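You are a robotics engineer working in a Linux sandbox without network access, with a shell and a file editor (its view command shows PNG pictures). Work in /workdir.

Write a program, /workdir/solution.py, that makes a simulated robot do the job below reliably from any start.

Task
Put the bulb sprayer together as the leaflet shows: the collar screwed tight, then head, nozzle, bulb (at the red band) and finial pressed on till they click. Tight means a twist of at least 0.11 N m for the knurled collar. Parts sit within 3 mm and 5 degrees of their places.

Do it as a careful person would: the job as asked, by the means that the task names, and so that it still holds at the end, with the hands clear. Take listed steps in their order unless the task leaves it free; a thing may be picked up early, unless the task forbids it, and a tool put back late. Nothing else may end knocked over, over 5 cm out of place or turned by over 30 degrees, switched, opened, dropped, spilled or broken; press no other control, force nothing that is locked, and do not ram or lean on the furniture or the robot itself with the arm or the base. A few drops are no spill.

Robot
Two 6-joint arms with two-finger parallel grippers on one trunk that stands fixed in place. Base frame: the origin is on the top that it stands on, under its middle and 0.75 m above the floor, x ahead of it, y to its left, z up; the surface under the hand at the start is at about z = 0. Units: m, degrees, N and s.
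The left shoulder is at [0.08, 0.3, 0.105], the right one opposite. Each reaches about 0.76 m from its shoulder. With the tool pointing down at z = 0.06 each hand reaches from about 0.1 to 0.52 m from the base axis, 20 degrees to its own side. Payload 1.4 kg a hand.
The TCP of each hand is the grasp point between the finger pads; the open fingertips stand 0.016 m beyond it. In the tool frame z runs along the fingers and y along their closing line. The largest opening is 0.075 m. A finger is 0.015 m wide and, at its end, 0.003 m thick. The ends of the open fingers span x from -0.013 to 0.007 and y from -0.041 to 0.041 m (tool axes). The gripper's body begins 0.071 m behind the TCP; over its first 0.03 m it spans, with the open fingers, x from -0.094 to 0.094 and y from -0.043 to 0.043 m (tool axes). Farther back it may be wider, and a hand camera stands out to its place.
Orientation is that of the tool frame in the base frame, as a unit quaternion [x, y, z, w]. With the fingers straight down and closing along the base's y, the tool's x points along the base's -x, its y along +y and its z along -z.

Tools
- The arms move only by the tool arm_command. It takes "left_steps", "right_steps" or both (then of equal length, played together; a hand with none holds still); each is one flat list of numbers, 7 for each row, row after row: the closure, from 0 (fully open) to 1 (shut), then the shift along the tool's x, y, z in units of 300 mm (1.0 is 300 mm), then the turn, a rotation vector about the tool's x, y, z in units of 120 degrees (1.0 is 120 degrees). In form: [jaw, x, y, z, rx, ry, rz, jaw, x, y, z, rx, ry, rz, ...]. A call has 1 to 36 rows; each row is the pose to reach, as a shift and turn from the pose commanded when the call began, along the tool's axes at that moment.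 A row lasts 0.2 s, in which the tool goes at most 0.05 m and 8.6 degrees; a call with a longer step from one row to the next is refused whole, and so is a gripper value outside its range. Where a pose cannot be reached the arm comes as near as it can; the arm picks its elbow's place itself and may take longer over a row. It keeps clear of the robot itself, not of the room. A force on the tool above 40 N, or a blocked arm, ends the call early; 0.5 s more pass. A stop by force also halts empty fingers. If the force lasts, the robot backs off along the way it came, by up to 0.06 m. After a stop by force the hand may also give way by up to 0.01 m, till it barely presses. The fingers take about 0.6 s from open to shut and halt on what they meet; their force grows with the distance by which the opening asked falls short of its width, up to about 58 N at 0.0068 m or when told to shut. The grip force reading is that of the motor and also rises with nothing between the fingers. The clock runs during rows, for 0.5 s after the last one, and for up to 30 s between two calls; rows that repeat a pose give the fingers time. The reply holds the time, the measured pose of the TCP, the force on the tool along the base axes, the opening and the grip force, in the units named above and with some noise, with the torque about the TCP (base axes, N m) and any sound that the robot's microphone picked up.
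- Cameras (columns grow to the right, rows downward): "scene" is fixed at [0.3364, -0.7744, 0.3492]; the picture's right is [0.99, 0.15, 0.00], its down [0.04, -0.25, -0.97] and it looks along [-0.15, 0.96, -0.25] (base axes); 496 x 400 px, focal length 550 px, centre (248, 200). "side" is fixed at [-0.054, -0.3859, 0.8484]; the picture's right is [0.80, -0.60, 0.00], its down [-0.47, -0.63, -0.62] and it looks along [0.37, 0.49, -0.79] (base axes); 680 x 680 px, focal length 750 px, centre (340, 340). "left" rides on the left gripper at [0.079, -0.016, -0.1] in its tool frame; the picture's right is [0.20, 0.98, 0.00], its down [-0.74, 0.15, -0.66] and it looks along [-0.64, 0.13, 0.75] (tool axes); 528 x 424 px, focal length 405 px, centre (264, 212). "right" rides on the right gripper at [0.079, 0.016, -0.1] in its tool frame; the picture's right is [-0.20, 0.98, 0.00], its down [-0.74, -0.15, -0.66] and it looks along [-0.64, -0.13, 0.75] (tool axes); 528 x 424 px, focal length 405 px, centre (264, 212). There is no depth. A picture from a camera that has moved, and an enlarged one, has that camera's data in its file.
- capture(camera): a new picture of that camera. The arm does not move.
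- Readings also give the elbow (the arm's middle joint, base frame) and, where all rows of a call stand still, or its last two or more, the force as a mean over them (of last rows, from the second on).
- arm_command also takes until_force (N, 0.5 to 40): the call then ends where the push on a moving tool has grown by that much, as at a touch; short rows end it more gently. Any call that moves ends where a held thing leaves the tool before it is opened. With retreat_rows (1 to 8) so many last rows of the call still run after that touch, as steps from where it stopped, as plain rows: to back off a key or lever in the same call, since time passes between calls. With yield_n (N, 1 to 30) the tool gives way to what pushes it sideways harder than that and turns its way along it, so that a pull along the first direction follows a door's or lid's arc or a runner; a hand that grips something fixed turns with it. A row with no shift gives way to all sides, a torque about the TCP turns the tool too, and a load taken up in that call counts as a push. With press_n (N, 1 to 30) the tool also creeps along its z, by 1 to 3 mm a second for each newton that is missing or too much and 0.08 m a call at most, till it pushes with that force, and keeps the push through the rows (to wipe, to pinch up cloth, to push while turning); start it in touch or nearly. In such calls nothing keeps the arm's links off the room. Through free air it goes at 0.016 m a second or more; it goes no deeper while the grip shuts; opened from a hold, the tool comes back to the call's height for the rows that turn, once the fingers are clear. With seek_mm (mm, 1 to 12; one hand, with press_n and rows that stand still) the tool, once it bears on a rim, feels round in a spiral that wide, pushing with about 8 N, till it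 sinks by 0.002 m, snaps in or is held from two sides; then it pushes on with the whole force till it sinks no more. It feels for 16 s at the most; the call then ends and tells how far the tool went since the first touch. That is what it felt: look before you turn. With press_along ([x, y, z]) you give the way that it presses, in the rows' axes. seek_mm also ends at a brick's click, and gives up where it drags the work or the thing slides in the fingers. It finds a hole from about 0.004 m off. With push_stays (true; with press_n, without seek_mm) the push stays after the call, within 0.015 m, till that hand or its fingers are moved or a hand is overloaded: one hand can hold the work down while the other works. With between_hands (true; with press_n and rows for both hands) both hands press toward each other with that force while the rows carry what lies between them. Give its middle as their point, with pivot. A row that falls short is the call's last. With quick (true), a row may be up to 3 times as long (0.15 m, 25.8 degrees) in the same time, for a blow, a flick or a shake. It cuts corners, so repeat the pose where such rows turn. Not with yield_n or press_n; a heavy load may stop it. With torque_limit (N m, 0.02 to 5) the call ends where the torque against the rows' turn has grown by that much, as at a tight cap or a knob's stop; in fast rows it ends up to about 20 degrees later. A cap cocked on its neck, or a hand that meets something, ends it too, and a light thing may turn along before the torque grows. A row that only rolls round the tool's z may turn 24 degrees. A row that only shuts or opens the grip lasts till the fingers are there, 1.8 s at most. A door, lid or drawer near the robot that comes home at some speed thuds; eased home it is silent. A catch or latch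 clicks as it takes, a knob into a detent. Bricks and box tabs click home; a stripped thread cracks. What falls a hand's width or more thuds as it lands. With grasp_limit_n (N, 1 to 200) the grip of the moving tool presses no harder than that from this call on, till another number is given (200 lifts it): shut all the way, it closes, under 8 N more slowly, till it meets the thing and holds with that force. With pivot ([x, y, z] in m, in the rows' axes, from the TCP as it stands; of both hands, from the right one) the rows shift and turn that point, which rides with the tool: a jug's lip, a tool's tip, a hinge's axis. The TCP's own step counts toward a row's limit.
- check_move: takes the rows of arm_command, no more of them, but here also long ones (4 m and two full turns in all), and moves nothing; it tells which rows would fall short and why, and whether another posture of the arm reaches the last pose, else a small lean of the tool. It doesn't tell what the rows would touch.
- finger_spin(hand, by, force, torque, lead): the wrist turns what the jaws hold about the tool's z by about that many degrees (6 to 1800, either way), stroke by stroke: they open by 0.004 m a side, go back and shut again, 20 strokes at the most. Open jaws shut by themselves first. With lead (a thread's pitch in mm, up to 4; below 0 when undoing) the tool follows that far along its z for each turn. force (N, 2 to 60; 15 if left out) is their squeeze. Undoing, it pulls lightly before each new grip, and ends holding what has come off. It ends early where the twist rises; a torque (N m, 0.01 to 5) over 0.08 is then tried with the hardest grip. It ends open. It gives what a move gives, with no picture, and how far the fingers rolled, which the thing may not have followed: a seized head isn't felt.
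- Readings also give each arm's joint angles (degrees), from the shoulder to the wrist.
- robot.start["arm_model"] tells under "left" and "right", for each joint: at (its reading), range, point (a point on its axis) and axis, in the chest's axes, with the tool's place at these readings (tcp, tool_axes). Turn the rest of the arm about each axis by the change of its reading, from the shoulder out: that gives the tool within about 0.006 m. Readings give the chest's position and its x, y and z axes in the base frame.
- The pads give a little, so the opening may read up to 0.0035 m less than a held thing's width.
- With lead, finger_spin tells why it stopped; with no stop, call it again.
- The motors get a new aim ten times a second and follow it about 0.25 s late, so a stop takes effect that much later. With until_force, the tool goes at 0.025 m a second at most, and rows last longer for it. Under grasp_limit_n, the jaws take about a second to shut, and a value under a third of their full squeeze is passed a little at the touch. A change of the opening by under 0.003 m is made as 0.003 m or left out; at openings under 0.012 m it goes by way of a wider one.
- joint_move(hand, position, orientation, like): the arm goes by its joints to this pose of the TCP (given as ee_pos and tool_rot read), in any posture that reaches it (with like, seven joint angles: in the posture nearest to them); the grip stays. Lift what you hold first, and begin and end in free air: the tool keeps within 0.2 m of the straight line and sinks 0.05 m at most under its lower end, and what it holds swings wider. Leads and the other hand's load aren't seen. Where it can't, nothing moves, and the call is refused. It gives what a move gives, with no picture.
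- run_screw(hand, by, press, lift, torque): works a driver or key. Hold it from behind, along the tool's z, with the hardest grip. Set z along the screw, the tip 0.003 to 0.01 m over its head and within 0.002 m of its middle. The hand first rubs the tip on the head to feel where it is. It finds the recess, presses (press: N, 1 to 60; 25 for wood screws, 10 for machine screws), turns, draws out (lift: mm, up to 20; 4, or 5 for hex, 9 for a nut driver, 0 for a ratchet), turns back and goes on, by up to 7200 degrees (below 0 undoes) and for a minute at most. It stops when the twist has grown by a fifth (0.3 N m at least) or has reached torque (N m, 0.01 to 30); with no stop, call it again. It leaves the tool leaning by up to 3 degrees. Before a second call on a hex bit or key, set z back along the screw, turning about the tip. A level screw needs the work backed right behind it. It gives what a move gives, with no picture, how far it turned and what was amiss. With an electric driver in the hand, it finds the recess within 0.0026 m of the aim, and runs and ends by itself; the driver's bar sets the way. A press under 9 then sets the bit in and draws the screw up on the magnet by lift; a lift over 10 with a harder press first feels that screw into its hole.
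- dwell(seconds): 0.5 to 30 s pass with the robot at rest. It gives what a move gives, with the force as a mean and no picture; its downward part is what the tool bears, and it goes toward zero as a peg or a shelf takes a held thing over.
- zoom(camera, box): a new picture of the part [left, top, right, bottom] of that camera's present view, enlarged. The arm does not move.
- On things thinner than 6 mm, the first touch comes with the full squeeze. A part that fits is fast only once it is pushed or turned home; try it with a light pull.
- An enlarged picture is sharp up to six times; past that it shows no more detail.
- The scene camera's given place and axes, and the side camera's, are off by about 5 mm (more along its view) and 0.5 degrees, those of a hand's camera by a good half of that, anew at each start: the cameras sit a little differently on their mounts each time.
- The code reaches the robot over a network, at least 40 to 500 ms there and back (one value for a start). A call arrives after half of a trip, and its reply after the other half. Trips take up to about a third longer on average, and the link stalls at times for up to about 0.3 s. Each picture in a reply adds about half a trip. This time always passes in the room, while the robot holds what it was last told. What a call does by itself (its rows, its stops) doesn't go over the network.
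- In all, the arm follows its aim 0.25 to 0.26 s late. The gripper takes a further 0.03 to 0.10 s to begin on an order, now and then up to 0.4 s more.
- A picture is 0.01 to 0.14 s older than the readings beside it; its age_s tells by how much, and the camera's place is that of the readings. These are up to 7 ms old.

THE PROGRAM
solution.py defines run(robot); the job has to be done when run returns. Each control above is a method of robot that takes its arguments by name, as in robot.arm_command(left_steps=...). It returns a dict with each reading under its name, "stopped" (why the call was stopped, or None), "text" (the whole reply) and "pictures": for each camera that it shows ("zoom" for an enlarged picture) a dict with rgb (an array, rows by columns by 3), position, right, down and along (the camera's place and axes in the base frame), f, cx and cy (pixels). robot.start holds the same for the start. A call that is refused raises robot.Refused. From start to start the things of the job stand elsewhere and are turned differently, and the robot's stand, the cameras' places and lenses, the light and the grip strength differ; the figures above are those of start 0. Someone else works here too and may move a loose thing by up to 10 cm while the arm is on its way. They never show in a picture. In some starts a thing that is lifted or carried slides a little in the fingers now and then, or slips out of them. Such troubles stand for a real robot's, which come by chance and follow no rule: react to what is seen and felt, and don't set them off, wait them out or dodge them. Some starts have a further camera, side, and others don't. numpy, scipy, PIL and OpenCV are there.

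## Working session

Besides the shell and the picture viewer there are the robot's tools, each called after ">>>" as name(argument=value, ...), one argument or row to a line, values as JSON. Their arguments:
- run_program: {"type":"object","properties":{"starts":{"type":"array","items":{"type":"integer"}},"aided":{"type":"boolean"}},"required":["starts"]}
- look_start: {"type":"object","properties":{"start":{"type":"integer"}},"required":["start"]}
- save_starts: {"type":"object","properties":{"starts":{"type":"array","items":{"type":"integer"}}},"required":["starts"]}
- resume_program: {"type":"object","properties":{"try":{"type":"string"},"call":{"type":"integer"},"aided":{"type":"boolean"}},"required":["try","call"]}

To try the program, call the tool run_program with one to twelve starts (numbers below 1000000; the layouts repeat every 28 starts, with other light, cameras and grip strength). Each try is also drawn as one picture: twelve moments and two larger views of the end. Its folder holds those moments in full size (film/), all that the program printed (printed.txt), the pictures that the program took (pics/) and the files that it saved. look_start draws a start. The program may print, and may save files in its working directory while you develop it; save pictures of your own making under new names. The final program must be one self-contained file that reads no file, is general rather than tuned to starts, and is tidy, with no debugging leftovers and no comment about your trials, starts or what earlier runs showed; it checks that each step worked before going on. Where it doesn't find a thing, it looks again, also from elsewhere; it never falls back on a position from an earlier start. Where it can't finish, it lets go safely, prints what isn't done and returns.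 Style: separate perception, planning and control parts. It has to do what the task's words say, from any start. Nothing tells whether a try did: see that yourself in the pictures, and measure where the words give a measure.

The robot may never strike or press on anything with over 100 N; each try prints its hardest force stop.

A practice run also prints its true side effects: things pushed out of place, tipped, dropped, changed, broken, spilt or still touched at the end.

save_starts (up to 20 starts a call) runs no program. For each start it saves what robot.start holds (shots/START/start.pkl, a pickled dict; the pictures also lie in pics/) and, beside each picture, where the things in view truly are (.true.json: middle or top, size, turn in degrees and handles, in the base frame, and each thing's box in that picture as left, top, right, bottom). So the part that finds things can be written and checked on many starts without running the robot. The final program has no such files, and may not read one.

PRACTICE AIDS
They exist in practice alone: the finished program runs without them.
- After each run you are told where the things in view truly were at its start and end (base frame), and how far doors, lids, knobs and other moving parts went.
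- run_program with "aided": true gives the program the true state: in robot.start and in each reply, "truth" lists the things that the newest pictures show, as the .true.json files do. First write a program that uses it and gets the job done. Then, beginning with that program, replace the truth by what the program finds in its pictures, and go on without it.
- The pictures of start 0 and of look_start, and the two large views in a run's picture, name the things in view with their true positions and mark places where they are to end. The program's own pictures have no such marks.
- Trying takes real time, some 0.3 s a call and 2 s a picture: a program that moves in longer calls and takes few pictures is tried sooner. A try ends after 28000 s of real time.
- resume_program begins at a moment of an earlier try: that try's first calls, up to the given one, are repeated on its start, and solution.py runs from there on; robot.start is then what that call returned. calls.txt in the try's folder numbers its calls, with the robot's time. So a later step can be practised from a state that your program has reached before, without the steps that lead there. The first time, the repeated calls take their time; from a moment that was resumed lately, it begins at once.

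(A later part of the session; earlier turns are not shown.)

```bash
cd /workdir; cat src/b_models.py; cat src/c_percept.py
```

```text
# ======================================================================================
# Models of the parts and of the gripper
# ======================================================================================

NONE, BRASS, SILVER, GLASS, RED, GREEN, WHITE, WOOD, DARK = range(9)


class Lathe:
    """A turned solid. Its outline is rows of radius and height (mm), from the foot outward and up,
    each with the material of the face that begins there."""

    GRID = 0.25 * MM
    REACH = 0.012

    def __init__(self, rows, placed=np.eye(4)):
        rows = np.array(rows, float)
        self.rz, self.material, self.placed = rows[:, :2] * MM, rows[:, 2].astype(int), placed
        self.along = unit(np.roll(self.rz, -1, 0) - self.rz)
        self.normal = np.column_stack([self.along[:, 1], -self.along[:, 0]])
        self.low = self.rz[:, 1].min() - self.REACH
        size = np.array([self.rz[:, 0].max(), self.rz[:, 1].max() - self.low]) + self.REACH
        cells = np.stack(np.meshgrid(*(np.arange(0, s, self.GRID) for s in size), indexing="ij"), -1) + [0, self.low]
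        nearest, inside = np.full(cells.shape[:2], np.inf), np.zeros(cells.shape[:2], bool)
        for a, b in zip(self.rz, np.roll(self.rz, -1, 0)):
            if a[0] or b[0]:
                share = np.clip((cells - a) @ (b - a) / ((b - a) @ (b - a)), 0, 1)
                nearest = np.minimum(nearest, norm(cells - a - share[..., None] * (b - a)))
            if a[1] != b[1]:
                crossing = a[0] + (cells[..., 1] - a[1]) * (b[0] - a[0]) / (b[1] - a[1])
                inside ^= ((a[1] > cells[..., 1]) != (b[1] > cells[..., 1])) & (cells[..., 0] < crossing)
        self.field = np.where(inside, -nearest, nearest).astype(np.float32)

    def distance(self, points):
        """Signed distance of points (in the part's frame) from the surface."""
        local = (points - self.placed[:3, 3]) @ self.placed[:3, :3]
        r, z = np.hypot(local[..., 0], local[..., 1]) / self.GRID, (local[..., 2] - self.low) / self.GRID
        i, j = np.minimum(r, self.field.shape[0] - 1), np.clip(z, 0, self.field.shape[1] - 1)
        return self.field[(i + 0.5).astype(int), (j + 0.5).astype(int)] + np.hypot(r - i, z - j) * self.GRID

    @staticmethod
    def _spun(rz, phi):
        rz = np.broadcast_to(rz, (len(phi), 2))
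        return np.column_stack([rz[:, 0] * np.cos(phi), rz[:, 0] * np.sin(phi), rz[:, 1]])

    def edges(self, eye, spacing):
        """Edges that an eye (in the part's frame) could see, as rows of point, tangent,
        direction into the face, material of that face and material beyond the edge."""
        eye = (eye - self.placed[:3, 3]) @ self.placed[:3, :3]
        far, bearing = np.hypot(eye[0], eye[1]), np.arctan2(eye[1], eye[0])
        found = []

        def add(rz, phi, tangent, inward, material, beyond):
            found.append(np.column_stack([self._spun(rz, phi), tangent, inward, np.tile([material, beyond], (len(phi), 1))]))

        for i, (r, z) in enumerate(self.rz):
            before, after = self.material[i - 1], self.material[i]
            end = self.rz[(i + 1) % len(self.rz)]
            if r > 0:
                phi = np.linspace(0, 2 * np.pi, max(12, int(2 * np.pi * r / spacing)), endpoint=False) + bearing
                facing = [self.normal[k, 0] * (far * np.cos(phi - bearing) - r) + self.normal[k, 1] * (eye[2] - z) > 0 for k in (i - 1, i)]
                convex = self.normal[i - 1] @ self.along[i] < 0
                crease = before != after or self.along[i - 1] @ self.along[i] < 0.6
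                for use, way, material, beyond in ((facing[0] & ~facing[1] & convex, -self.along[i - 1], before, NONE),
                                                   (facing[1] & ~facing[0] & convex, self.along[i], after, NONE),
                                                   (facing[0] & facing[1] & crease, self.along[i], after, before)):
                    if material != NONE and use.any():
                        add((r, z), phi[use], self._spun((1, 0), phi[use] + np.pi / 2), self._spun(way, phi[use]), material, beyond)
            nr, nz = self.normal[i]
            if nr > 0.1 and after != NONE and abs(nr * r - nz * (eye[2] - z)) < nr * far:
                count = max(1, int(norm(end - (r, z)) / spacing))
                rz = self.rz[i] + np.outer((np.arange(count) + 0.5) / count, end - self.rz[i])
                for sign in (1, -1):
                    phi = np.full(count, bearing + sign * np.arccos((nr * r - nz * (eye[2] - z)) / (nr * far)))
                    add(rz, phi, self._spun(self.along[i], phi), -self._spun(self.normal[i], phi), after, NONE)
        rows = np.vstack(found) if found else np.zeros((0, 11))
        R = self.placed[:3, :3]
        return np.column_stack([apply(self.placed, rows[:, :3]), rows[:, 3:6] @ R.T, rows[:, 6:9] @ R.T, rows[:, 9:]])

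    def skin(self, spacing):
        """Points spread over the surface, as rows of point, outward normal and material."""
        found = []
        for start, end, normal, material in zip(self.rz, np.roll(self.rz, -1, 0), self.normal, self.material):
            count = max(1, round(norm(end - start) / spacing))
            for k in range(count if start[0] or end[0] else 0):
                rz = start + (end - start) * (k + 0.5) / count
                phi = np.linspace(0, 2 * np.pi, max(4, int(2 * np.pi * rz[0] / spacing)), endpoint=False) + 0.4 * k
                found.append(np.column_stack([apply(self.placed, self._spun(rz, phi)),
                                              self._spun(normal, phi) @ self.placed[:3, :3].T, np.full(len(phi), material)]))
        return np.vstack(found)


class Shape:
    """A rigid thing made of turned solids."""

    def __init__(self, *lathes, spacing=2.5 * MM):
        self.lathes = lathes
        skin = np.vstack([lathe.skin(spacing) for lathe in lathes])
        self.skin = skin[self.distance(skin[:, :3]) > -0.4 * MM]
        self.centre = (self.skin[:, :3].min(0) + self.skin[:, :3].max(0)) / 2 * Z
        self.radius = norm(self.skin[:, :3] - self.centre).max()

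    def distance(self, points):
        return np.min([lathe.distance(points) for lathe in self.lathes], axis=0)

    def edges(self, eye, spacing):
        return np.vstack([lathe.edges(eye, spacing) for lathe in self.lathes])


def rod(radius, low, high, material=NONE, placed=np.eye(4)):
    return Lathe([(0, low, material), (radius, low, material), (radius, high, material), (0, high, NONE)], placed)


# Every part has its axis along z and is put on in the direction -z. The head's red band is at +x.
CROSS_HEIGHT, CROSS_HALF, PIN_LENGTH = 21.5 * MM, 19 * MM, 8 * MM
PIN = [(0, 0, BRASS), (1.8, 0, BRASS), (2.9, 1.8, BRASS)]
SHAPES = {
    "flacon": Shape(Lathe([(0, 0, GLASS), (24, 0, GLASS), (34, 13, GLASS), (35.3, 29.5, GLASS), (26.5, 49, GLASS), (13, 56, GLASS),
                           (9.8, 56, GLASS), (9.8, 78, GLASS), (5.2, 78, GLASS), (5.2, 60, NONE), (0, 60, NONE)]), spacing=5 * MM),
    "ring": Shape(Lathe([(10.6, 0, SILVER), (15.2, 0, SILVER), (16.6, 3, SILVER), (16.6, 7, SILVER), (15, 10, SILVER), (10.6, 10, SILVER)])),
    "tube": Shape(Lathe([(0, -60, NONE), (2, -60, NONE), (2, -6, NONE), (4.8, -6, WHITE), (4.8, 0, WHITE), (9, 0, WHITE), (9, 2, WHITE),
                         (4.9, 2, BRASS), (4.9, 19, BRASS), (3.9, 20, BRASS), (0, 20, NONE)])),
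    "collar": Shape(Lathe([(10.3, 0, BRASS), (13, 0, BRASS), (14, 2.5, BRASS), (14, 13.5, BRASS), (13, 16, BRASS), (5.6, 16, BRASS),
                           (5.6, 13, NONE), (10.3, 13, NONE)])),
    "head": Shape(Lathe([(5.2, 0, BRASS), (8.5, 0, BRASS), (9, 0.5, BRASS), (9, 15.5, BRASS), (8.5, 16, BRASS), (0, 16, NONE),
                         (0, 13, NONE), (5.2, 13, BRASS)]),
                  Lathe([(0, -19, DARK), (3.1, -19, BRASS), (6.5, -19, BRASS), (7, -18.3, SILVER), (7, -12, BRASS), (7, 12, RED), (7, 18.3, BRASS),
                         (6.5, 19, BRASS), (3.1, 19, DARK), (0, 19, NONE)], pose(Z * CROSS_HEIGHT, axes(X, Z))),
                  Lathe([(0, 24, BRASS), (5.5, 24, BRASS), (5.5, 31, BRASS), (2.8, 31, BRASS), (2.8, 37.3, BRASS), (2.1, 38, BRASS), (0, 38, NONE)])),
    "nozzle": Shape(Lathe(PIN + [(2.9, 8, SILVER), (6.5, 8, SILVER), (6.5, 23.5, SILVER), (2, 34, SILVER), (0, 34, NONE)])),
    "bulb": Shape(Lathe(PIN + [(2.9, 8, BRASS), (6.2, 8, BRASS), (6.2, 30, RED), (7, 30, RED), (12.5, 33, RED), (16, 42, RED), (17, 54, RED), (16, 66, RED),
                               (12.5, 75, RED), (7, 78, RED), (6, 78, BRASS), (5, 83, BRASS), (0, 83, NONE)]), spacing=3.5 * MM),
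    "finial": Shape(Lathe([(3.1, 0, BRASS), (6, 0, BRASS), (6.5, 0.5, BRASS), (6.5, 9, GREEN), (8.5, 14, GREEN), (7, 19.5, GREEN), (1.3, 26, GREEN),
                           (0, 26, NONE), (0, 8, NONE), (3.1, 8, BRASS)])),
}

BOARD_TOP = 0.009
BOARD_HALF, MAT_HALF = np.array([0.115, 0.28]), np.array([0.107, 0.272])

# One finger's outline as its camera sees it (mm, tool axes; y counts from the pad outward).
FINGER_OUTLINE = np.array([[7, 23.7, -51], [7, 7.6, -11.8], [7, 2.7, 15], [7, 1.5, 15.5], [7, 0.1, 15.6], [-4.5, 0.2, 15.5],
                           [-16.3, 0.2, 2], [-38.5, 1, -25], [-74.4, 5.3, -41]]) * MM
FINGER_FRONT, FINGER_TIP, FULL_GAP = 7 * MM, 15.7 * MM, 0.075


def finger_section(z):
    """Back edge, inner face and outer face of a finger at tool height z."""
    back = np.interp(z, np.array([-52, -46, -41, -25, 2, 15.7]) * MM, np.array([-100, -100, -76, -40, -17.5, -6]) * MM)
    inner = np.interp(z, np.array([-52, -10, 15.7]) * MM, np.array([3, 0.3, 0]) * MM)
    outer = np.interp(z, np.array([-52, -11.8, 15.7]) * MM, np.array([24, 7.6, 2.7]) * MM)
    return back, inner, outer


def inside_fingers(points, gap, margin):
    """Whether points (tool frame) lie within a margin of the fingers or the gripper's body."""
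    x, y, z = points[..., 0], np.abs(points[..., 1]) - gap / 2, points[..., 2]
    back, inner, outer = finger_section(z)
    within = (x < FINGER_FRONT + margin) & (x > back - margin) & (z < FINGER_TIP + margin) & (z > -0.2) & (y < outer + margin)
    return within & ((y > inner - margin) | (z < -0.05))


# ======================================================================================
# Perception
# ======================================================================================

def ramp(value, low, high):
    return np.clip((value - low) / (high - low), 0, 1)


def sample(image, pixels):
    """Bilinear look-up of an image at pixels (n, m, 2)."""
    pixels = np.ascontiguousarray(pixels, np.float32)
    return cv2.remap(image, pixels[..., 0], pixels[..., 1], cv2.INTER_LINEAR, borderMode=cv2.BORDER_REPLICATE)


class View:
    """A picture with its camera's pose. For a hand's camera, `state` is the arm's state when it was taken."""

    def __init__(self, picture, hand=None, state=None):
        self.rgb, self.hand, self.state = np.asarray(picture["rgb"]), hand, state
        self.f, self.middle = picture["f"], np.array([picture["cx"], picture["cy"]]) - 0.5
        self.size = np.array(self.rgb.shape[1::-1])
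        self.given = pose(picture["position"], axes(picture["along"], np.asarray(picture["right"])))
        self.pose = self.given
        self.grippers = []
        self.cast = np.zeros(2)
        self._materials = None

    def project(self, points):
        local = (points - self.pose[:3, 3]) @ self.pose[:3, :3]
        return local[..., :2] / np.maximum(local[..., 2:], 1e-3) * self.f + self.middle

    def rays(self, pixels):
        flat = (np.asarray(pixels, float) - self.middle) / self.f
        return np.concatenate([flat, np.ones_like(flat[..., :1])], -1) @ self.pose[:3, :3].T

    def on_level(self, pixels, height):
        rays = self.rays(pixels)
        return self.pose[:3, 3] + rays * (height - self.pose[2, 3]) / np.minimum(rays[..., 2:], -1e-3)

    def shows(self, pixels, border=3):
        return ((pixels > border) & (pixels < self.size - 1 - border)).all(-1)

    def scale_at(self, point):
        """Pixels for each metre at a point."""
        return self.f / max((point - self.pose[:3, 3]) @ self.pose[:3, 2], 0.02)

    def channels(self, blur):
        """Brightness, redness and yellowness; the last two hardly depend on the exposure."""
        logs = np.log(cv2.GaussianBlur(self.rgb.astype(np.float32), (0, 0), blur) + 12)
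        return cv2.transform(logs, np.array([[0.33, 0.34, 0.33], [1, -1, 0], [0, 1, -1]], np.float32))

    def materials(self):
        """For each material, how much each pixel looks like it (0 to 1)."""
        if self._materials is None:
            bright, red, yellow = cv2.split(self.channels(0.8))
            red, yellow = red - self.cast[0], yellow - self.cast[1]
            looks = np.zeros((9,) + bright.shape, np.float32)
            plain = ramp(np.hypot(red, yellow), 0.3, 0.15)
            looks[BRASS] = np.maximum(ramp(yellow - 0.9 * np.maximum(red, 0), 0.1, 0.28), 0.7 * ramp(bright, 5.4, 5.5))
            looks[RED] = looks[GLASS] = ramp(red - 1.2 * np.maximum(yellow, 0), 0.12, 0.35)
            looks[GREEN] = ramp(-red, 0.2, 0.35)
            looks[SILVER] = looks[WHITE] = plain * ramp(bright, 4.3, 4.8)
            looks[WOOD] = ramp(yellow, 0.1, 0.2) * ramp(red, 0.05, 0.12)
            looks[DARK] = ramp(bright, 4.7, 4.3)
            self._materials = looks
        return self._materials

    def looks_like(self, materials, pixels):
        at = np.clip(np.rint(pixels).astype(int), 0, self.size - 1)
        return self.materials()[materials, at[..., 1], at[..., 0]]


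RAY_STEPS = np.r_[np.arange(0.6, 8, 0.8), np.geomspace(8.5, 90, 22)] * MM


def hidden(view, points, solids):
    """Whether points are hidden from a view by solids (shape, pose) or by fingers."""
    path = points[:, None] + unit(view.pose[:3, 3] - points)[:, None] * RAY_STEPS[:, None]
    out = np.zeros(len(points), bool)
    for shape, T in solids:
        local = (path - T[:3, 3]) @ T[:3, :3]
        near = norm(local - shape.centre) < shape.radius
        inside = np.zeros(near.shape, bool)
        inside[near] = shape.distance(local[near]) < -0.22 * MM
        out |= inside.any(1)
    for T, gap in view.grippers:
        out |= inside_fingers((path - T[:3, 3]) @ T[:3, :3], gap, 0.5 * MM).any(1)
    return out


@dataclass
class Body:
    """Parts that move as one, with how far (shift and turn, as 6 x 6 information) their pose may be off."""
    members: list
    pose: np.ndarray
    information: np.ndarray
    reach: float = 3 * MM
    centre: np.ndarray = None
    support: float = 0.0
    colour: float = 0.0
    count: int = 0
    spread: np.ndarray = field(default_factory=lambda: np.zeros((6, 6)))

    def solids(self):
        return [(shape, self.pose @ T) for shape, T in self.members]


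def information(shift, turn_degrees):
    """Information matrix for independent errors along and about the base axes."""
    return np.diag(1 / np.r_[np.ones(3) * shift, np.radians(np.ones(3) * turn_degrees)] ** 2)


class Outline:
    """The edges of a body as one view should show them."""

    def __init__(self, view, body, solids, count):
        rows = []
        for shape, T in body.solids():
            spacing = np.clip(max(shape.radius * 12 / count, 3 / view.scale_at(T[:3, 3])), 0.6 * MM, 2.5 * MM)
            local = shape.edges(apply(inverse(T), view.pose[:3, 3]), spacing)
            rows.append(np.column_stack([apply(T, local[:, :3]), local[:, 3:6] @ T[:3, :3].T, local[:, 6:9] @ T[:3, :3].T, local[:, 9:]]))
        rows = np.vstack(rows)
        rows = rows[view.shows(view.project(rows[:, :3]))]
        rows = rows[~hidden(view, rows[:, :3], solids)]
        self.view, self.points = view, rows[:, :3]
        self.material, self.beyond = rows[:, 9].astype(int), rows[:, 10].astype(int)
        self.pixels = view.project(self.points)
        self.tangents = unit(view.project(self.points + 1e-4 * rows[:, 3:6]) - self.pixels)
        self.normals = self.tangents[:, ::-1] * [1, -1]
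        inward = view.project(self.points + 1e-4 * rows[:, 6:9]) - self.pixels
        self.normals *= np.where((self.normals * inward).sum(1) > 0, -1, 1)[:, None]
        self.scale = view.scale_at(self.points.mean(0)) if len(rows) else 1.0

    def strength(self, image, pixels, step):
        """How much each place (n, m, 2) looks like its edge, judged `step` pixels to either side of it."""
        across = self.normals[:, None] * step
        change = sample(image, pixels + across) - sample(image, pixels - across)
        size = norm(change * np.array([1, 1.6, 1.6], np.float32))
        inner = self.view.looks_like(self.material[:, None], pixels - 1.8 * across)
        outer = self.view.looks_like(self.material[:, None], pixels + 1.8 * across)
        same = (self.beyond == self.material)[:, None]
        fits = np.where(same, 0.3 + 0.4 * np.maximum(inner, outer), (0.35 + 0.65 * inner) * (1 - 0.45 * outer))
        return size / (size + 0.15) * fits * self.view.shows(pixels, 1), size

    def best_shift(self, reach):
        """The shift in the picture, up to `reach` metres, that puts the outline on the most edges."""
        step = max(1.0, reach * self.scale / 14)
        grid = np.stack(np.meshgrid(*[np.arange(-14, 15) * step] * 2), -1).reshape(-1, 2)
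        grid = grid[norm(grid) <= reach * self.scale + 1]
        score = self.strength(self.view.channels(max(0.8, 0.5 * step)), self.pixels[:, None] + grid, max(1.0, 0.7 * step))[0].mean(0)
        return grid[np.argmax(score * (1 - 0.15 * (norm(grid) / norm(grid).max()) ** 2))]

    def measure(self, image, reach):
        """For each point the way (pixels, along its normal) to the likeliest edge, and that edge's strength."""
        half = max(2.5, reach * self.scale)
        offsets = np.linspace(-half, half, 2 * int(np.ceil(half / 0.75)) + 1)
        places = self.pixels[:, None] + offsets[:, None] * self.normals[:, None]
        found = [self.strength(image, places + along * self.tangents[:, None], 1.0) for along in (-1.5, 0, 1.5)]
        strength, size = np.mean(found, axis=0)
        peaks = (size[:, 1:-1] >= size[:, :-2]) & (size[:, 1:-1] >= size[:, 2:])
        rated = strength[:, 1:-1] * peaks
        best = np.argmax(rated * np.exp(-0.8 * (offsets[1:-1] / half) ** 2), axis=1)
        rows = np.arange(len(best))
        a, b, c = (size[rows, best + k] for k in range(3))
        fine = np.clip(0.5 * (a - c) / np.minimum(a - 2 * b + c, -1e-6), -0.5, 0.5)
        return offsets[best + 1] + fine * (offsets[1] - offsets[0]), rated[rows, best]

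    def slopes(self, centre):
        """Pixels that each point moves along its normal for a twist about a centre."""
        R = self.view.pose[:3, :3]
        local = (self.points - self.view.pose[:3, 3]) @ R
        sideways = np.column_stack([self.normals, -(self.normals * local[:, :2]).sum(1) / local[:, 2]])
        shift = sideways * (self.view.f / local[:, 2:]) @ R.T
        return np.hstack([shift, np.cross(self.points - centre, shift)])


def colour_match(view, body, solids):
    """How many of the body's surface points the view should show, and the sum of how well their colours agree."""
    seen, total = 0, 0.0
    for shape, T in body.solids():
        points, materials = apply(T, shape.skin[:, :3]), shape.skin[:, 6].astype(int)
        facing = (shape.skin[:, 3:6] @ T[:3, :3].T * unit(view.pose[:3, 3] - points)).sum(1)
        use = np.flatnonzero((facing > 0.3) & (materials != NONE) & view.shows(view.project(points)))
        use = use[~hidden(view, points[use], solids)]
        seen, total = seen + len(use), total + view.looks_like(materials[use], view.project(points[use])).sum()
    return seen, total


def fit_bodies(views, bodies, others=(), slack=(0.8 * MM, 0.15), count=160):
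    """Moves the bodies, and within `slack` the views too, till the bodies' outlines lie on the pictures' edges."""
    for body in bodies:
        if body.centre is None:
            body.centre = np.mean([apply(T, shape.centre) for shape, T in body.solids()], axis=0)
    middle = bodies[0].centre
    movers = [(b, b.pose, b.centre, b.information) for b in bodies] + [(v, v.pose, middle, information(*slack)) for v in views]
    images = [view.channels(0.8) for view in views]
    for reach in (None, 1.5 * MM, 1.0 * MM, 0.7 * MM, 0.45 * MM, 0.3 * MM, 0.3 * MM):
        solids = [solid for body in bodies for solid in body.solids()] + list(others)
        slopes, ways, weights, widths, owners = [], [], [], [], []
        for (b, body), (v, view) in itertools.product(enumerate(bodies), enumerate(views)):
            outline = Outline(view, body, solids, count)
            if len(outline.points) < 8:
                continue
            if reach is None:
                way, weight = outline.normals @ outline.best_shift(body.reach), np.full(len(outline.points), 0.03)
            else:
                way, weight = outline.measure(images[v], reach)
            slope = np.zeros((len(way), 6 * len(movers)))
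            slope[:, 6 * b:6 * b + 6] = outline.slopes(body.centre)
            slope[:, 6 * (len(bodies) + v):6 * (len(bodies) + v + 1)] = -outline.slopes(middle)
            slopes.append(slope)
            ways.append(way)
            weights.append(weight)
            widths.append(np.full(len(way), max(0.7, 0.35 * (reach or body.reach) * outline.scale)))
            owners.append(np.full(len(way), b))
        if not slopes:
            return
        slope, way, weight, width, owner = map(np.concatenate, (slopes, ways, weights, widths, owners))
        prior, pull = np.zeros((6 * len(movers),) * 2), np.zeros(6 * len(movers))
        for k, (mover, first, centre, known) in enumerate(movers):
            prior[6 * k:6 * k + 6, 6 * k:6 * k + 6] = known
            pull[6 * k:6 * k + 6] = known @ twist_between(mover.pose, first, centre)
        step = np.zeros(len(pull))
        for _ in range(5):
            trust = weight / (width ** 2 + (way - slope @ step) ** 2) * (20 if reach is None else 0.5)
            normal = slope.T @ (slope * trust[:, None]) + prior
            step = np.linalg.solve(normal, slope.T @ (trust * way) + pull)
        for k, (mover, _, centre, _) in enumerate(movers):
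            mover.pose = twisted(mover.pose, step[6 * k:6 * k + 6], centre)
    agrees = (np.abs(way - slope @ step) < 1.5 * width) & (weight > 0.12)
    spread = inverse(normal)
    for b, body in enumerate(bodies):
        seen, total = np.sum([colour_match(view, body, solids) for view in views], axis=0)
        body.count, body.colour = int((owner == b).sum()), total / max(seen, 1)
        body.support = agrees[owner == b].sum() / max(body.count, 1)
        body.spread = spread[6 * b:6 * b + 6, 6 * b:6 * b + 6]
```

```bash
cd /workdir; cat src/d_calib.py; cat dev/off.py; cat dev/base1.py; cat solution.py | tail -80
```

```text
@dataclass
class ArmState:
    """What an arm read: joint angles, the way each joint last turned (-1 to 1) and the fingers' gap."""
    hand: str
    q: np.ndarray
    way: np.ndarray
    gap: float


def mat_edges(view):
    """Straight borders between the blue mat and its wooden rim, as pairs of pixels with the mat on their left."""
    image = view.channels(1.0)
    warmth = np.ascontiguousarray(image[..., 1] + image[..., 2])
    slope = np.dstack([cv2.Sobel(warmth, cv2.CV_32F, *order, scale=0.125) for order in ((1, 0), (0, 1))])
    size = norm(slope)
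    pixels = np.argwhere(size > 0.06)[:, ::-1].astype(float)[:30000]
    if len(pixels) < 40:
        return []
    ways = unit(sample(slope, pixels[:, None])[:, 0])
    a, b, c = sample(size, pixels[:, None] + ways[:, None] * np.array([-1, 0, 1])[:, None]).T
    mat, rim = sample(image, pixels[:, None] + ways[:, None] * np.array([-4, 2.5])[:, None]).transpose(1, 0, 2)
    good = (b >= a) & (b > c) & (mat[:, 1] + mat[:, 2] < 0.03) & (rim[:, 1] + rim[:, 2] > 0.25)
    good &= (np.abs(mat[:, 0] - rim[:, 0]) < 0.45) & (mat[:, 0] > 4.3) & view.shows(pixels, 5)
    pixels = (pixels + ways * (0.5 * (a - c) / np.minimum(a - 2 * b + c, -1e-9))[:, None])[good]
    ways, lines, rng = ways[good], [], np.random.default_rng(0)
    while len(pixels) > 40 and len(lines) < 4:
        first, second = rng.integers(len(pixels), size=(2, 200))
        normals = unit((pixels[second] - pixels[first])[:, ::-1] * [1, -1])
        normals *= np.sign((normals * ways[first]).sum(1))[:, None]
        on = (np.abs(normals @ pixels.T - (normals * pixels[first]).sum(1)[:, None]) < 1) & (normals @ ways.T > 0.9)
        best = np.argmax(on.sum(1))
        if on[best].sum() < 40:
            break
        middle = pixels[on[best]].mean(0)
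        along = np.linalg.svd(pixels[on[best]] - middle, full_matrices=False)[2][0]
        along *= np.sign(along @ (normals[best][::-1] * [1, -1]))
        lines.append(middle + np.outer(np.percentile((pixels[on[best]] - middle) @ along, [8, 92]), along))
        keep = (np.abs((pixels - middle) @ (along[::-1] * [1, -1])) > 4)
        pixels, ways = pixels[keep], ways[keep]
    return lines


def gauss_newton(residuals, start, sigma, mean, rounds):
    """Robust least squares with a prior of the given mean and spread on each unknown."""
    x = np.array(start, float)
    for k in range(rounds):
        r = residuals(x)
        J = np.column_stack([(residuals(x + 1e-3 * d) - r) / 1e-3 for d in np.diag(sigma)])
        step, width = np.zeros(len(x)), 2 + 20 * 0.25 ** k
        for _ in range(6):
            trust = 1 / (1 + ((r + J @ step) / width) ** 2)
            step = -np.linalg.solve(J.T @ (J * trust[:, None]) + np.eye(len(x)), J.T @ (trust * r) + (x - mean) / sigma)
        x += step * sigma
    return x


class Calibration:
    """Turns the arms' readings into true poses. It learns the joints' offsets, sag and play, and the board's place,
    from the mat's borders, and how each camera sits from the fingers that it sees."""

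    SAG = np.radians([0, 0.13, 0.12, 0.65, 1.5, 0])
    MEAN = np.r_[np.zeros(6), SAG, np.zeros(6), np.zeros(6)]
    SIGMA = np.r_[np.radians([1.3] * 6 + [1e-3, 0.07, 0.12, 0.25, 0.6, 1e-3] + [0.1] * 6), [0.3 * MM] * 3, np.radians([0.3] * 3)]

    def __init__(self):
        self.terms = {hand: self.MEAN.copy() for hand in HANDS}
        self.mount = {hand: camera_mount(hand) for hand in HANDS}
        self.board = None
        self.sights = []

    @staticmethod
    def _levers(state):
        """Tool pose as read, and the twist of the tool for each of the joint terms."""
        J, frames = jacobian(state.hand, state.q)
        return frames[-1], np.hstack([J, J * gravity_torques(J, frames), J * state.way])

    def _mount(self, hand, terms):
        return twisted(self.mount[hand], terms[18:], 0 * Z)

    def tool(self, state):
        read, levers = self._levers(state)
        return twisted(read, levers @ self.terms[state.hand][:18], read[:3, 3])

    def camera(self, state):
        return self.tool(state) @ self._mount(state.hand, self.terms[state.hand])

    def joints_for(self, hand, T):
        """The joint readings at which the tool truly has pose T."""
        true = solve_joints(hand, T)
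        if np.isnan(true).any():
            return true
        terms = self.terms[hand]
        return true - np.degrees(terms[:6] + terms[6:12] * gravity_torques(*jacobian(hand, true)))

    def offsets(self, hand):
        """Roughly how far the true joint angles lie from the readings."""
        return np.degrees(self.terms[hand][:6] + self.terms[hand][6:12] * [0, 5, 3, 0.3, 0, 0])

    def learn_mount(self, views):
        """Fits a camera's place on its hand to the outline of the fingers, the dark that all the views share."""
        hand, gap = views[0].hand, views[0].state.gap
        grey = cv2.GaussianBlur(np.mean([view.rgb.mean(2) for view in views], axis=0).astype(np.float32), (0, 0), 0.8)
        shares = np.concatenate([k + (np.arange(n) + 0.5) / n for k, n in enumerate((12, 16, 1, 1, 6, 8, 10))])
        points = np.column_stack([np.interp(shares, np.arange(len(FINGER_OUTLINE)), c) for c in FINGER_OUTLINE.T]) + Y * gap / 2
        tangents = np.diff(FINGER_OUTLINE, axis=0)[shares.astype(int)]
        points, tangents = (np.vstack([a, a * [1, -1, 1]]) for a in (points, tangents))
        outward = np.repeat([1, -1], len(shares))[:, None]
        lens = View(dict(rgb=views[0].rgb, f=views[0].f, cx=views[0].middle[0] + 0.5, cy=views[0].middle[1] + 0.5, position=Z, right=X, along=Z))

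        def pixels_at(twist, where=points):
            lens.pose = twisted(camera_mount(hand), twist, camera_mount(hand)[:3, 3])
            return lens.project(where)

        twist, sigma = np.zeros(6), np.r_[[2 * MM] * 3, np.radians([0.15] * 3)]
        for reach in (24, 8, 3):
            pixels = pixels_at(twist)
            normals = unit(pixels_at(twist, points + 0.01 * tangents) - pixels)[:, ::-1] * [-1, 1] * outward
            offsets = np.arange(-reach, reach + 0.1, 0.25)
            rise = np.diff(sample(grey, pixels[:, None] + offsets[:, None] * normals[:, None]), axis=1)
            rise = cv2.GaussianBlur(rise, (9, 1), 1.5)
            edge = pixels + (offsets[np.argmax(rise, axis=1)] + 0.125)[:, None] * normals
            use = lens.shows(pixels, reach) & (rise.max(1) > 2)
            twist = gauss_newton(lambda t: ((pixels_at(t) - edge) * normals).sum(1)[use] / 0.6, twist, sigma, 0, 3)
        self.mount[hand] = twisted(camera_mount(hand), twist, camera_mount(hand)[:3, 3])

    def add(self, view):
        lines = mat_edges(view)
        if lines:
            flat = (np.array(lines) - view.middle) / view.f
            self.sights.append((view.hand, *self._levers(view.state), np.concatenate([flat, np.ones_like(flat[..., :1])], -1), view.f))

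    def _cameras(self, terms):
        mounts = {hand: self._mount(hand, terms[hand]) for hand in HANDS}
        twists = np.array([levers @ terms[hand][:18] for hand, _, levers, _, _ in self.sights])
        read = np.array([sight[1] for sight in self.sights])
        tools = pose(read[:, :3, 3] + twists[:, :3], Rotation.from_rotvec(twists[:, 3:]).as_matrix() @ read[:, :3, :3])
        return tools @ np.array([mounts[sight[0]] for sight in self.sights])

    def solve(self, rounds=4):
        """Fits all terms and the board's place to the borders seen so far. Returns whether the board is known."""
        if not self.sights:
            return False
        owner = np.concatenate([[k] * len(sight[3]) for k, sight in enumerate(self.sights)])
        rays, focal = np.vstack([sight[3] for sight in self.sights]), np.array([sight[4] for sight in self.sights])[owner]
        cameras = self._cameras(self.terms)[owner]
        ways = rays @ cameras[:, :3, :3].transpose(0, 2, 1)
        ends = (cameras[:, None, :3, 3] + ways * (BOARD_TOP - cameras[:, None, 2:3, 3]) / np.minimum(ways[..., 2:], -1e-3))[..., :2]
        heading = np.degrees(np.arctan2(*(ends[:, 1] - ends[:, 0]).T[::-1])) - 90
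        yaw = np.median((heading + 45) % 90 - 45) if self.board is None else self.board[2]
        border = np.rint((heading - yaw) / 90).astype(int) % 4
        outward = turn(Z, yaw + 90.0 * np.arange(4))[:, :2, 0]
        middle_at = (ends.mean(1) * outward[border]).sum(1) - MAT_HALF[border % 2]
        if self.board is None:
            if len(set(border % 2)) < 2:
                return False
            signed = middle_at * np.where(border < 2, 1, -1)
            self.board = np.r_[np.array([np.median(signed[border % 2 == k]) for k in (0, 1)]) @ outward[:2], yaw]
        use = (np.abs(middle_at - outward[border] @ self.board[:2]) < 0.04) & (np.abs((heading - yaw + 45) % 90 - 45) < 12)
        corners = np.array([[1, -1], [1, 1], [-1, 1], [-1, -1], [1, -1]]) * MAT_HALF

        def residuals(x):
            seen_from = self._cameras(dict(zip(HANDS, x[3:].reshape(2, -1))))[owner]
            world = apply(pose([x[0], x[1], BOARD_TOP], turn(Z, x[2])), np.column_stack([corners, np.zeros(5)]))
            planes = np.cross(world[border] - seen_from[:, :3, 3], world[border + 1] - seen_from[:, :3, 3])
            planes = np.einsum("ni,nij->nj", planes, seen_from[:, :3, :3])
            return (np.einsum("nki,ni->nk", rays, planes) * (focal / norm(planes[:, :2]))[:, None])[use].ravel() / 0.7

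        x = gauss_newton(residuals, np.r_[self.board, self.terms["left"], self.terms["right"]], np.r_[0.1, 0.1, 20, self.SIGMA, self.SIGMA],
                         np.r_[self.board, self.MEAN, self.MEAN], rounds)
        self.board, self.terms = x[:3], dict(zip(HANDS, x[3:].reshape(2, -1)))
        self.misfit = np.median(np.abs(residuals(x))) * 0.7
        return True

    def board_pose(self):
        return pose([*self.board[:2], BOARD_TOP], turn(Z, self.board[2]))


# offline helpers
import os,sys,glob,pickle,json,time
os.environ.setdefault('OPENBLAS_NUM_THREADS','1')
for f in sorted(glob.glob('/workdir/src/[a-z]_*.py')): exec(compile(open(f).read(),f,'exec'))
np.set_printoptions(precision=4,suppress=True,linewidth=170)
def oldviews(run):
    L=pickle.load(open(run+'/log.pkl','rb')); V=[]; last={}; way={}
    for e in L:
        h=e['cam']; v=View(e['pic'],h); q=solve_joints(h,v.given@inverse(camera_mount(h)))
        w=way.get(h,np.zeros(6)); d=q-last.get(h,q); w=np.where(np.abs(d)>0.5,np.sign(d),w); way[h]=w; last[h]=q
        v.state=ArmState(h,q,w,e['st'][h+'_finger_gap']); v.tag=e['tag']; v.truth=e['st'].get('truth'); V.append(v)
    return V
def draw(view,bodies,others=(),k=1):
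    im=cv2.resize(view.rgb,None,fx=k,fy=k,interpolation=cv2.INTER_CUBIC); solids=[s for b in bodies for s in b.solids()]+list(others)
    for b,c in zip(bodies,[(0,255,0),(0,255,255),(255,0,255),(255,255,0)]*5):
        o=Outline(view,b,solids,160)
        for u in (o.pixels+0.5)*k-0.5: cv2.circle(im,tuple(int(x) for x in np.rint(u*16)),14,c,-1,cv2.LINE_AA,4)
    return im
def sheet(ims,cols,w=None,out='/workdir/tmp/a.png'):
    if w: ims=[cv2.resize(i,(w,int(w*424/528)),interpolation=cv2.INTER_AREA) for i in ims]
    ims=list(ims)
    while len(ims)%cols: ims.append(ims[0]*0)
    cv2.imwrite(out,np.vstack([np.hstack(ims[i:i+cols]) for i in range(0,len(ims),cols)])[:,:,::-1])
def label(im,t): cv2.putText(im,t,(3,20),0,0.6,(0,0,0),4); cv2.putText(im,t,(3,20),0,0.6,(255,255,0),1); return im
def proj(p,X):
    d=np.array(X)-p['position']
    return p['cx']+p['f']*d@p['right']/(d@p['along']), p['cy']+p['f']*d@p['down']/(d@p['along'])
def _q(s,h): return np.delete(s.st[h+'_joint angles'],2)
def _jgo(s,h,p,R,q1=None):
    q0=_q(s,h); q1=ik(h,p,R) if q1 is None else q1
    assert margin(q1)>1,(q1,p)
    for n in range(1,200):
        P=[fk(h,q0+(q1-q0)*i/n) for i in range(n+1)]
        if all(np.linalg.norm(a[0]-b[0])<0.04 and Rot.from_matrix(a[1].T@b[1]).magnitude()<np.radians(8) for a,b in zip(P,P[1:])): break
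    for k in range(0,n,30):
        p0,R0=P[k]; rows=[]
        for pp,RR in P[k+1:k+31]:
            rows+=[s.jaw[h]]+list(R0.T@(pp-p0)/0.3)+list(np.degrees(Rot.from_matrix(R0.T@RR).as_rotvec())/120)
        r=s.take(s.r.arm_command(**{h+'_steps':[float(x) for x in rows]}))
        if r['stopped'] or 'reach' in r['text']: print('JGO',r['stopped'],[l for l in r['text'].split('\n') if 'reach' in l])
    return r
Bot.q=_q; Bot.jgo=_jgo
def _zoom(s,cam,X,k,tag='',pic=None):
    p=pic or s.r.start['pictures'][cam]; H,W=p['rgb'].shape[:2]
    u,v=proj(p,X); l=min(max(u-W/k/2,0),W-W/k); tp=min(max(v-H/k/2,0),H-H/k)
    r=s.r.zoom(camera=cam,box=[int(l),int(tp),int(l+W/k),int(tp+H/k)])
    s.log.append(dict(tag=tag,cam=cam,pic=r['pictures']['zoom'],st={k:v for k,v in s.st.items() if k not in('pictures','text')}))
    return r
Bot.zoom=_zoom
def tool(h,p,lean,az,roll):
    """lean from vertical toward azimuth az (rel. radial), roll"""
    a=np.arctan2(p[1]-SHOULDER[h][1],p[0]-SHOULDER[h][0])
    return rz(a+np.radians(az))@ry(-np.radians(lean))@rz(-np.radians(az))@FLIP@rz(np.radians(roll))
CAMP={'left':np.array([0.079,-0.016,-0.1]),'right':np.array([0.079,0.016,-0.1])}
CAMZ={'left':unit([-0.643,0.133,0.754]),'right':unit([-0.643,-0.133,0.754])}
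    a=np.radians(q)
    R=rz(m*a[0]); p1=SHOULDER[h]+R@[0.02,0,0]
    R=R@ry(a[1]); p2=p1+R@[0,0,0.264]
    R=R@ry(a[2]-np.pi/2); p3=p2+R@[0.245,0,0.06]
    R=R@ry(a[3]-np.pi/2); p4=p3+R@[0,0,-0.074]; p4b=p3+R@[0.0395,0,-0.074]
    R=R@rx(-m*(a[4]-np.pi/2))
    R=R@rz(-m*a[5]); p=p4+R@[-0.044,0,-0.1662]
    if full: return p,R@FLIP,[p1,p2,p3,p4,p4b]
    return p,R@FLIP
def ik(h,p,R):
    m=1 if h=='right' else -1
    w=np.asarray(p)-R@[0.044,0,0.1662]-SHOULDER[h]
    a0=np.arctan2(w[1],w[0])
    M=rz(-a0)@R@FLIP
    b=-np.arcsin(np.clip(M[1,2],-1,1)); pitch=np.arctan2(M[0,2],M[2,2])
    N=(ry(pitch)@rx(b)).T@M; c=np.arctan2(N[1,0],N[0,0])
    u=np.hypot(w[0],w[1])-0.02+0.074*np.sin(pitch); v=w[2]+0.074*np.cos(pitch)
    L1,L2=0.264,np.hypot(0.245,0.06); d=np.hypot(u,v)
    k=(d*d-L1*L1-L2*L2)/(2*L1*L2)
    if abs(k)>1: return None
    e=np.arccos(k)
    a1=np.arctan2(u,v)-np.arctan2(L2*np.sin(e),L1+L2*np.cos(e))
    a2=e+np.arctan2(0.06,0.245)
    return np.degrees([m*a0,a1,a2,pitch+np.pi-a1-a2,np.pi/2-m*b,-m*c])
def margin(q): return -99 if q is None else float(np.min(np.minimum(q-LO,HI-q)))
def proj(p,X):
    d=np.array(X)-p['position']
    return p['cx']+p['f']*d@p['right']/(d@p['along']), p['cy']+p['f']*d@p['down']/(d@p['along'])
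def _q(s,h): return np.delete(s.st[h+'_joint angles'],2)
def _jgo(s,h,p,R,q1=None):
    q0=_q(s,h); q1=ik(h,p,R) if q1 is None else q1
    assert margin(q1)>1,(q1,p)
    for n in range(1,200):
        P=[fk(h,q0+(q1-q0)*i/n) for i in range(n+1)]
        if all(np.linalg.norm(a[0]-b[0])<0.04 and Rot.from_matrix(a[1].T@b[1]).magnitude()<np.radians(8) for a,b in zip(P,P[1:])): break
    for k in range(0,n,30):
        p0,R0=P[k]; rows=[]
        for pp,RR in P[k+1:k+31]:
            rows+=[s.jaw[h]]+list(R0.T@(pp-p0)/0.3)+list(np.degrees(Rot.from_matrix(R0.T@RR).as_rotvec())/120)
        r=s.take(s.r.arm_command(**{h+'_steps':[float(x) for x in rows]}))
        if r['stopped'] or 'reach' in r['text']: print('JGO',r['stopped'],[l for l in r['text'].split('\n') if 'reach' in l])
    return r
Bot.q=_q; Bot.jgo=_jgo
def _zoom(s,cam,X,k,tag='',pic=None):
    p=pic or s.r.start['pictures'][cam]; H,W=p['rgb'].shape[:2]
    u,v=proj(p,X); l=min(max(u-W/k/2,0),W-W/k); tp=min(max(v-H/k/2,0),H-H/k)
    r=s.r.zoom(camera=cam,box=[int(l),int(tp),int(l+W/k),int(tp+H/k)])
    s.log.append(dict(tag=tag,cam=cam,pic=r['pictures']['zoom'],st={k:v for k,v in s.st.items() if k not in('pictures','text')}))
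    return r
Bot.zoom=_zoom
def tool(h,p,lean,az,roll):
    """lean from vertical toward azimuth az (rel. radial), roll"""
    a=np.arctan2(p[1]-SHOULDER[h][1],p[0]-SHOULDER[h][0])
    return rz(a+np.radians(az))@ry(-np.radians(lean))@rz(-np.radians(az))@FLIP@rz(np.radians(roll))
CAMP={'left':np.array([0.079,-0.016,-0.1]),'right':np.array([0.079,0.016,-0.1])}
CAMZ={'left':unit([-0.643,0.133,0.754]),'right':unit([-0.643,-0.133,0.754])}
def run(robot):
    b=Bot(robot); T={t['name'].split()[-1]:np.array(t['centre']) for t in robot.start['truth']}
    rng=np.random.default_rng(2)
    # low, close views of every part
    for h,names in [('left',['flacon','ring','tube','collar','finial']),('right',['head','nozzle','bulb'])]:
        home=b.q(h)
        for n in names:
            got=[]
            for it in range(40000):
                p=T[n]+[rng.uniform(-0.15,0.15),rng.uniform(-0.15,0.15),0]; p[2]=rng.uniform(0.115,0.15)
                if p[0]>0.36 or p[0]<0.12: continue
                R=tool(h,p,rng.uniform(0,45),rng.uniform(-100,100),rng.uniform(-110,110))
                c=p+R@CAMP[h]; d=unit(T[n]-c)
                if c[2]<0.13: continue
                a=R.T@d; 
                if a@unit(CAMZ[h]+[0.25,0,0.2])<0.985: continue
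                q=ik(h,p,R)
                if margin(q)<4 or any(d@g>0.9 for g in got): continue
                got.append(d)
                b.jgo(h,None,None,q); r=b.snap(h,'cal'); dist=np.linalg.norm(T[n]-c)
                b.zoom(h,T[n],min(6,dist/ (0.11 if n in('flacon','bulb','tube') else 0.06)),n,r['pictures'][h])
                if len(got)==3: break
        b.jgo(h,None,None,home)
    b.save()
```

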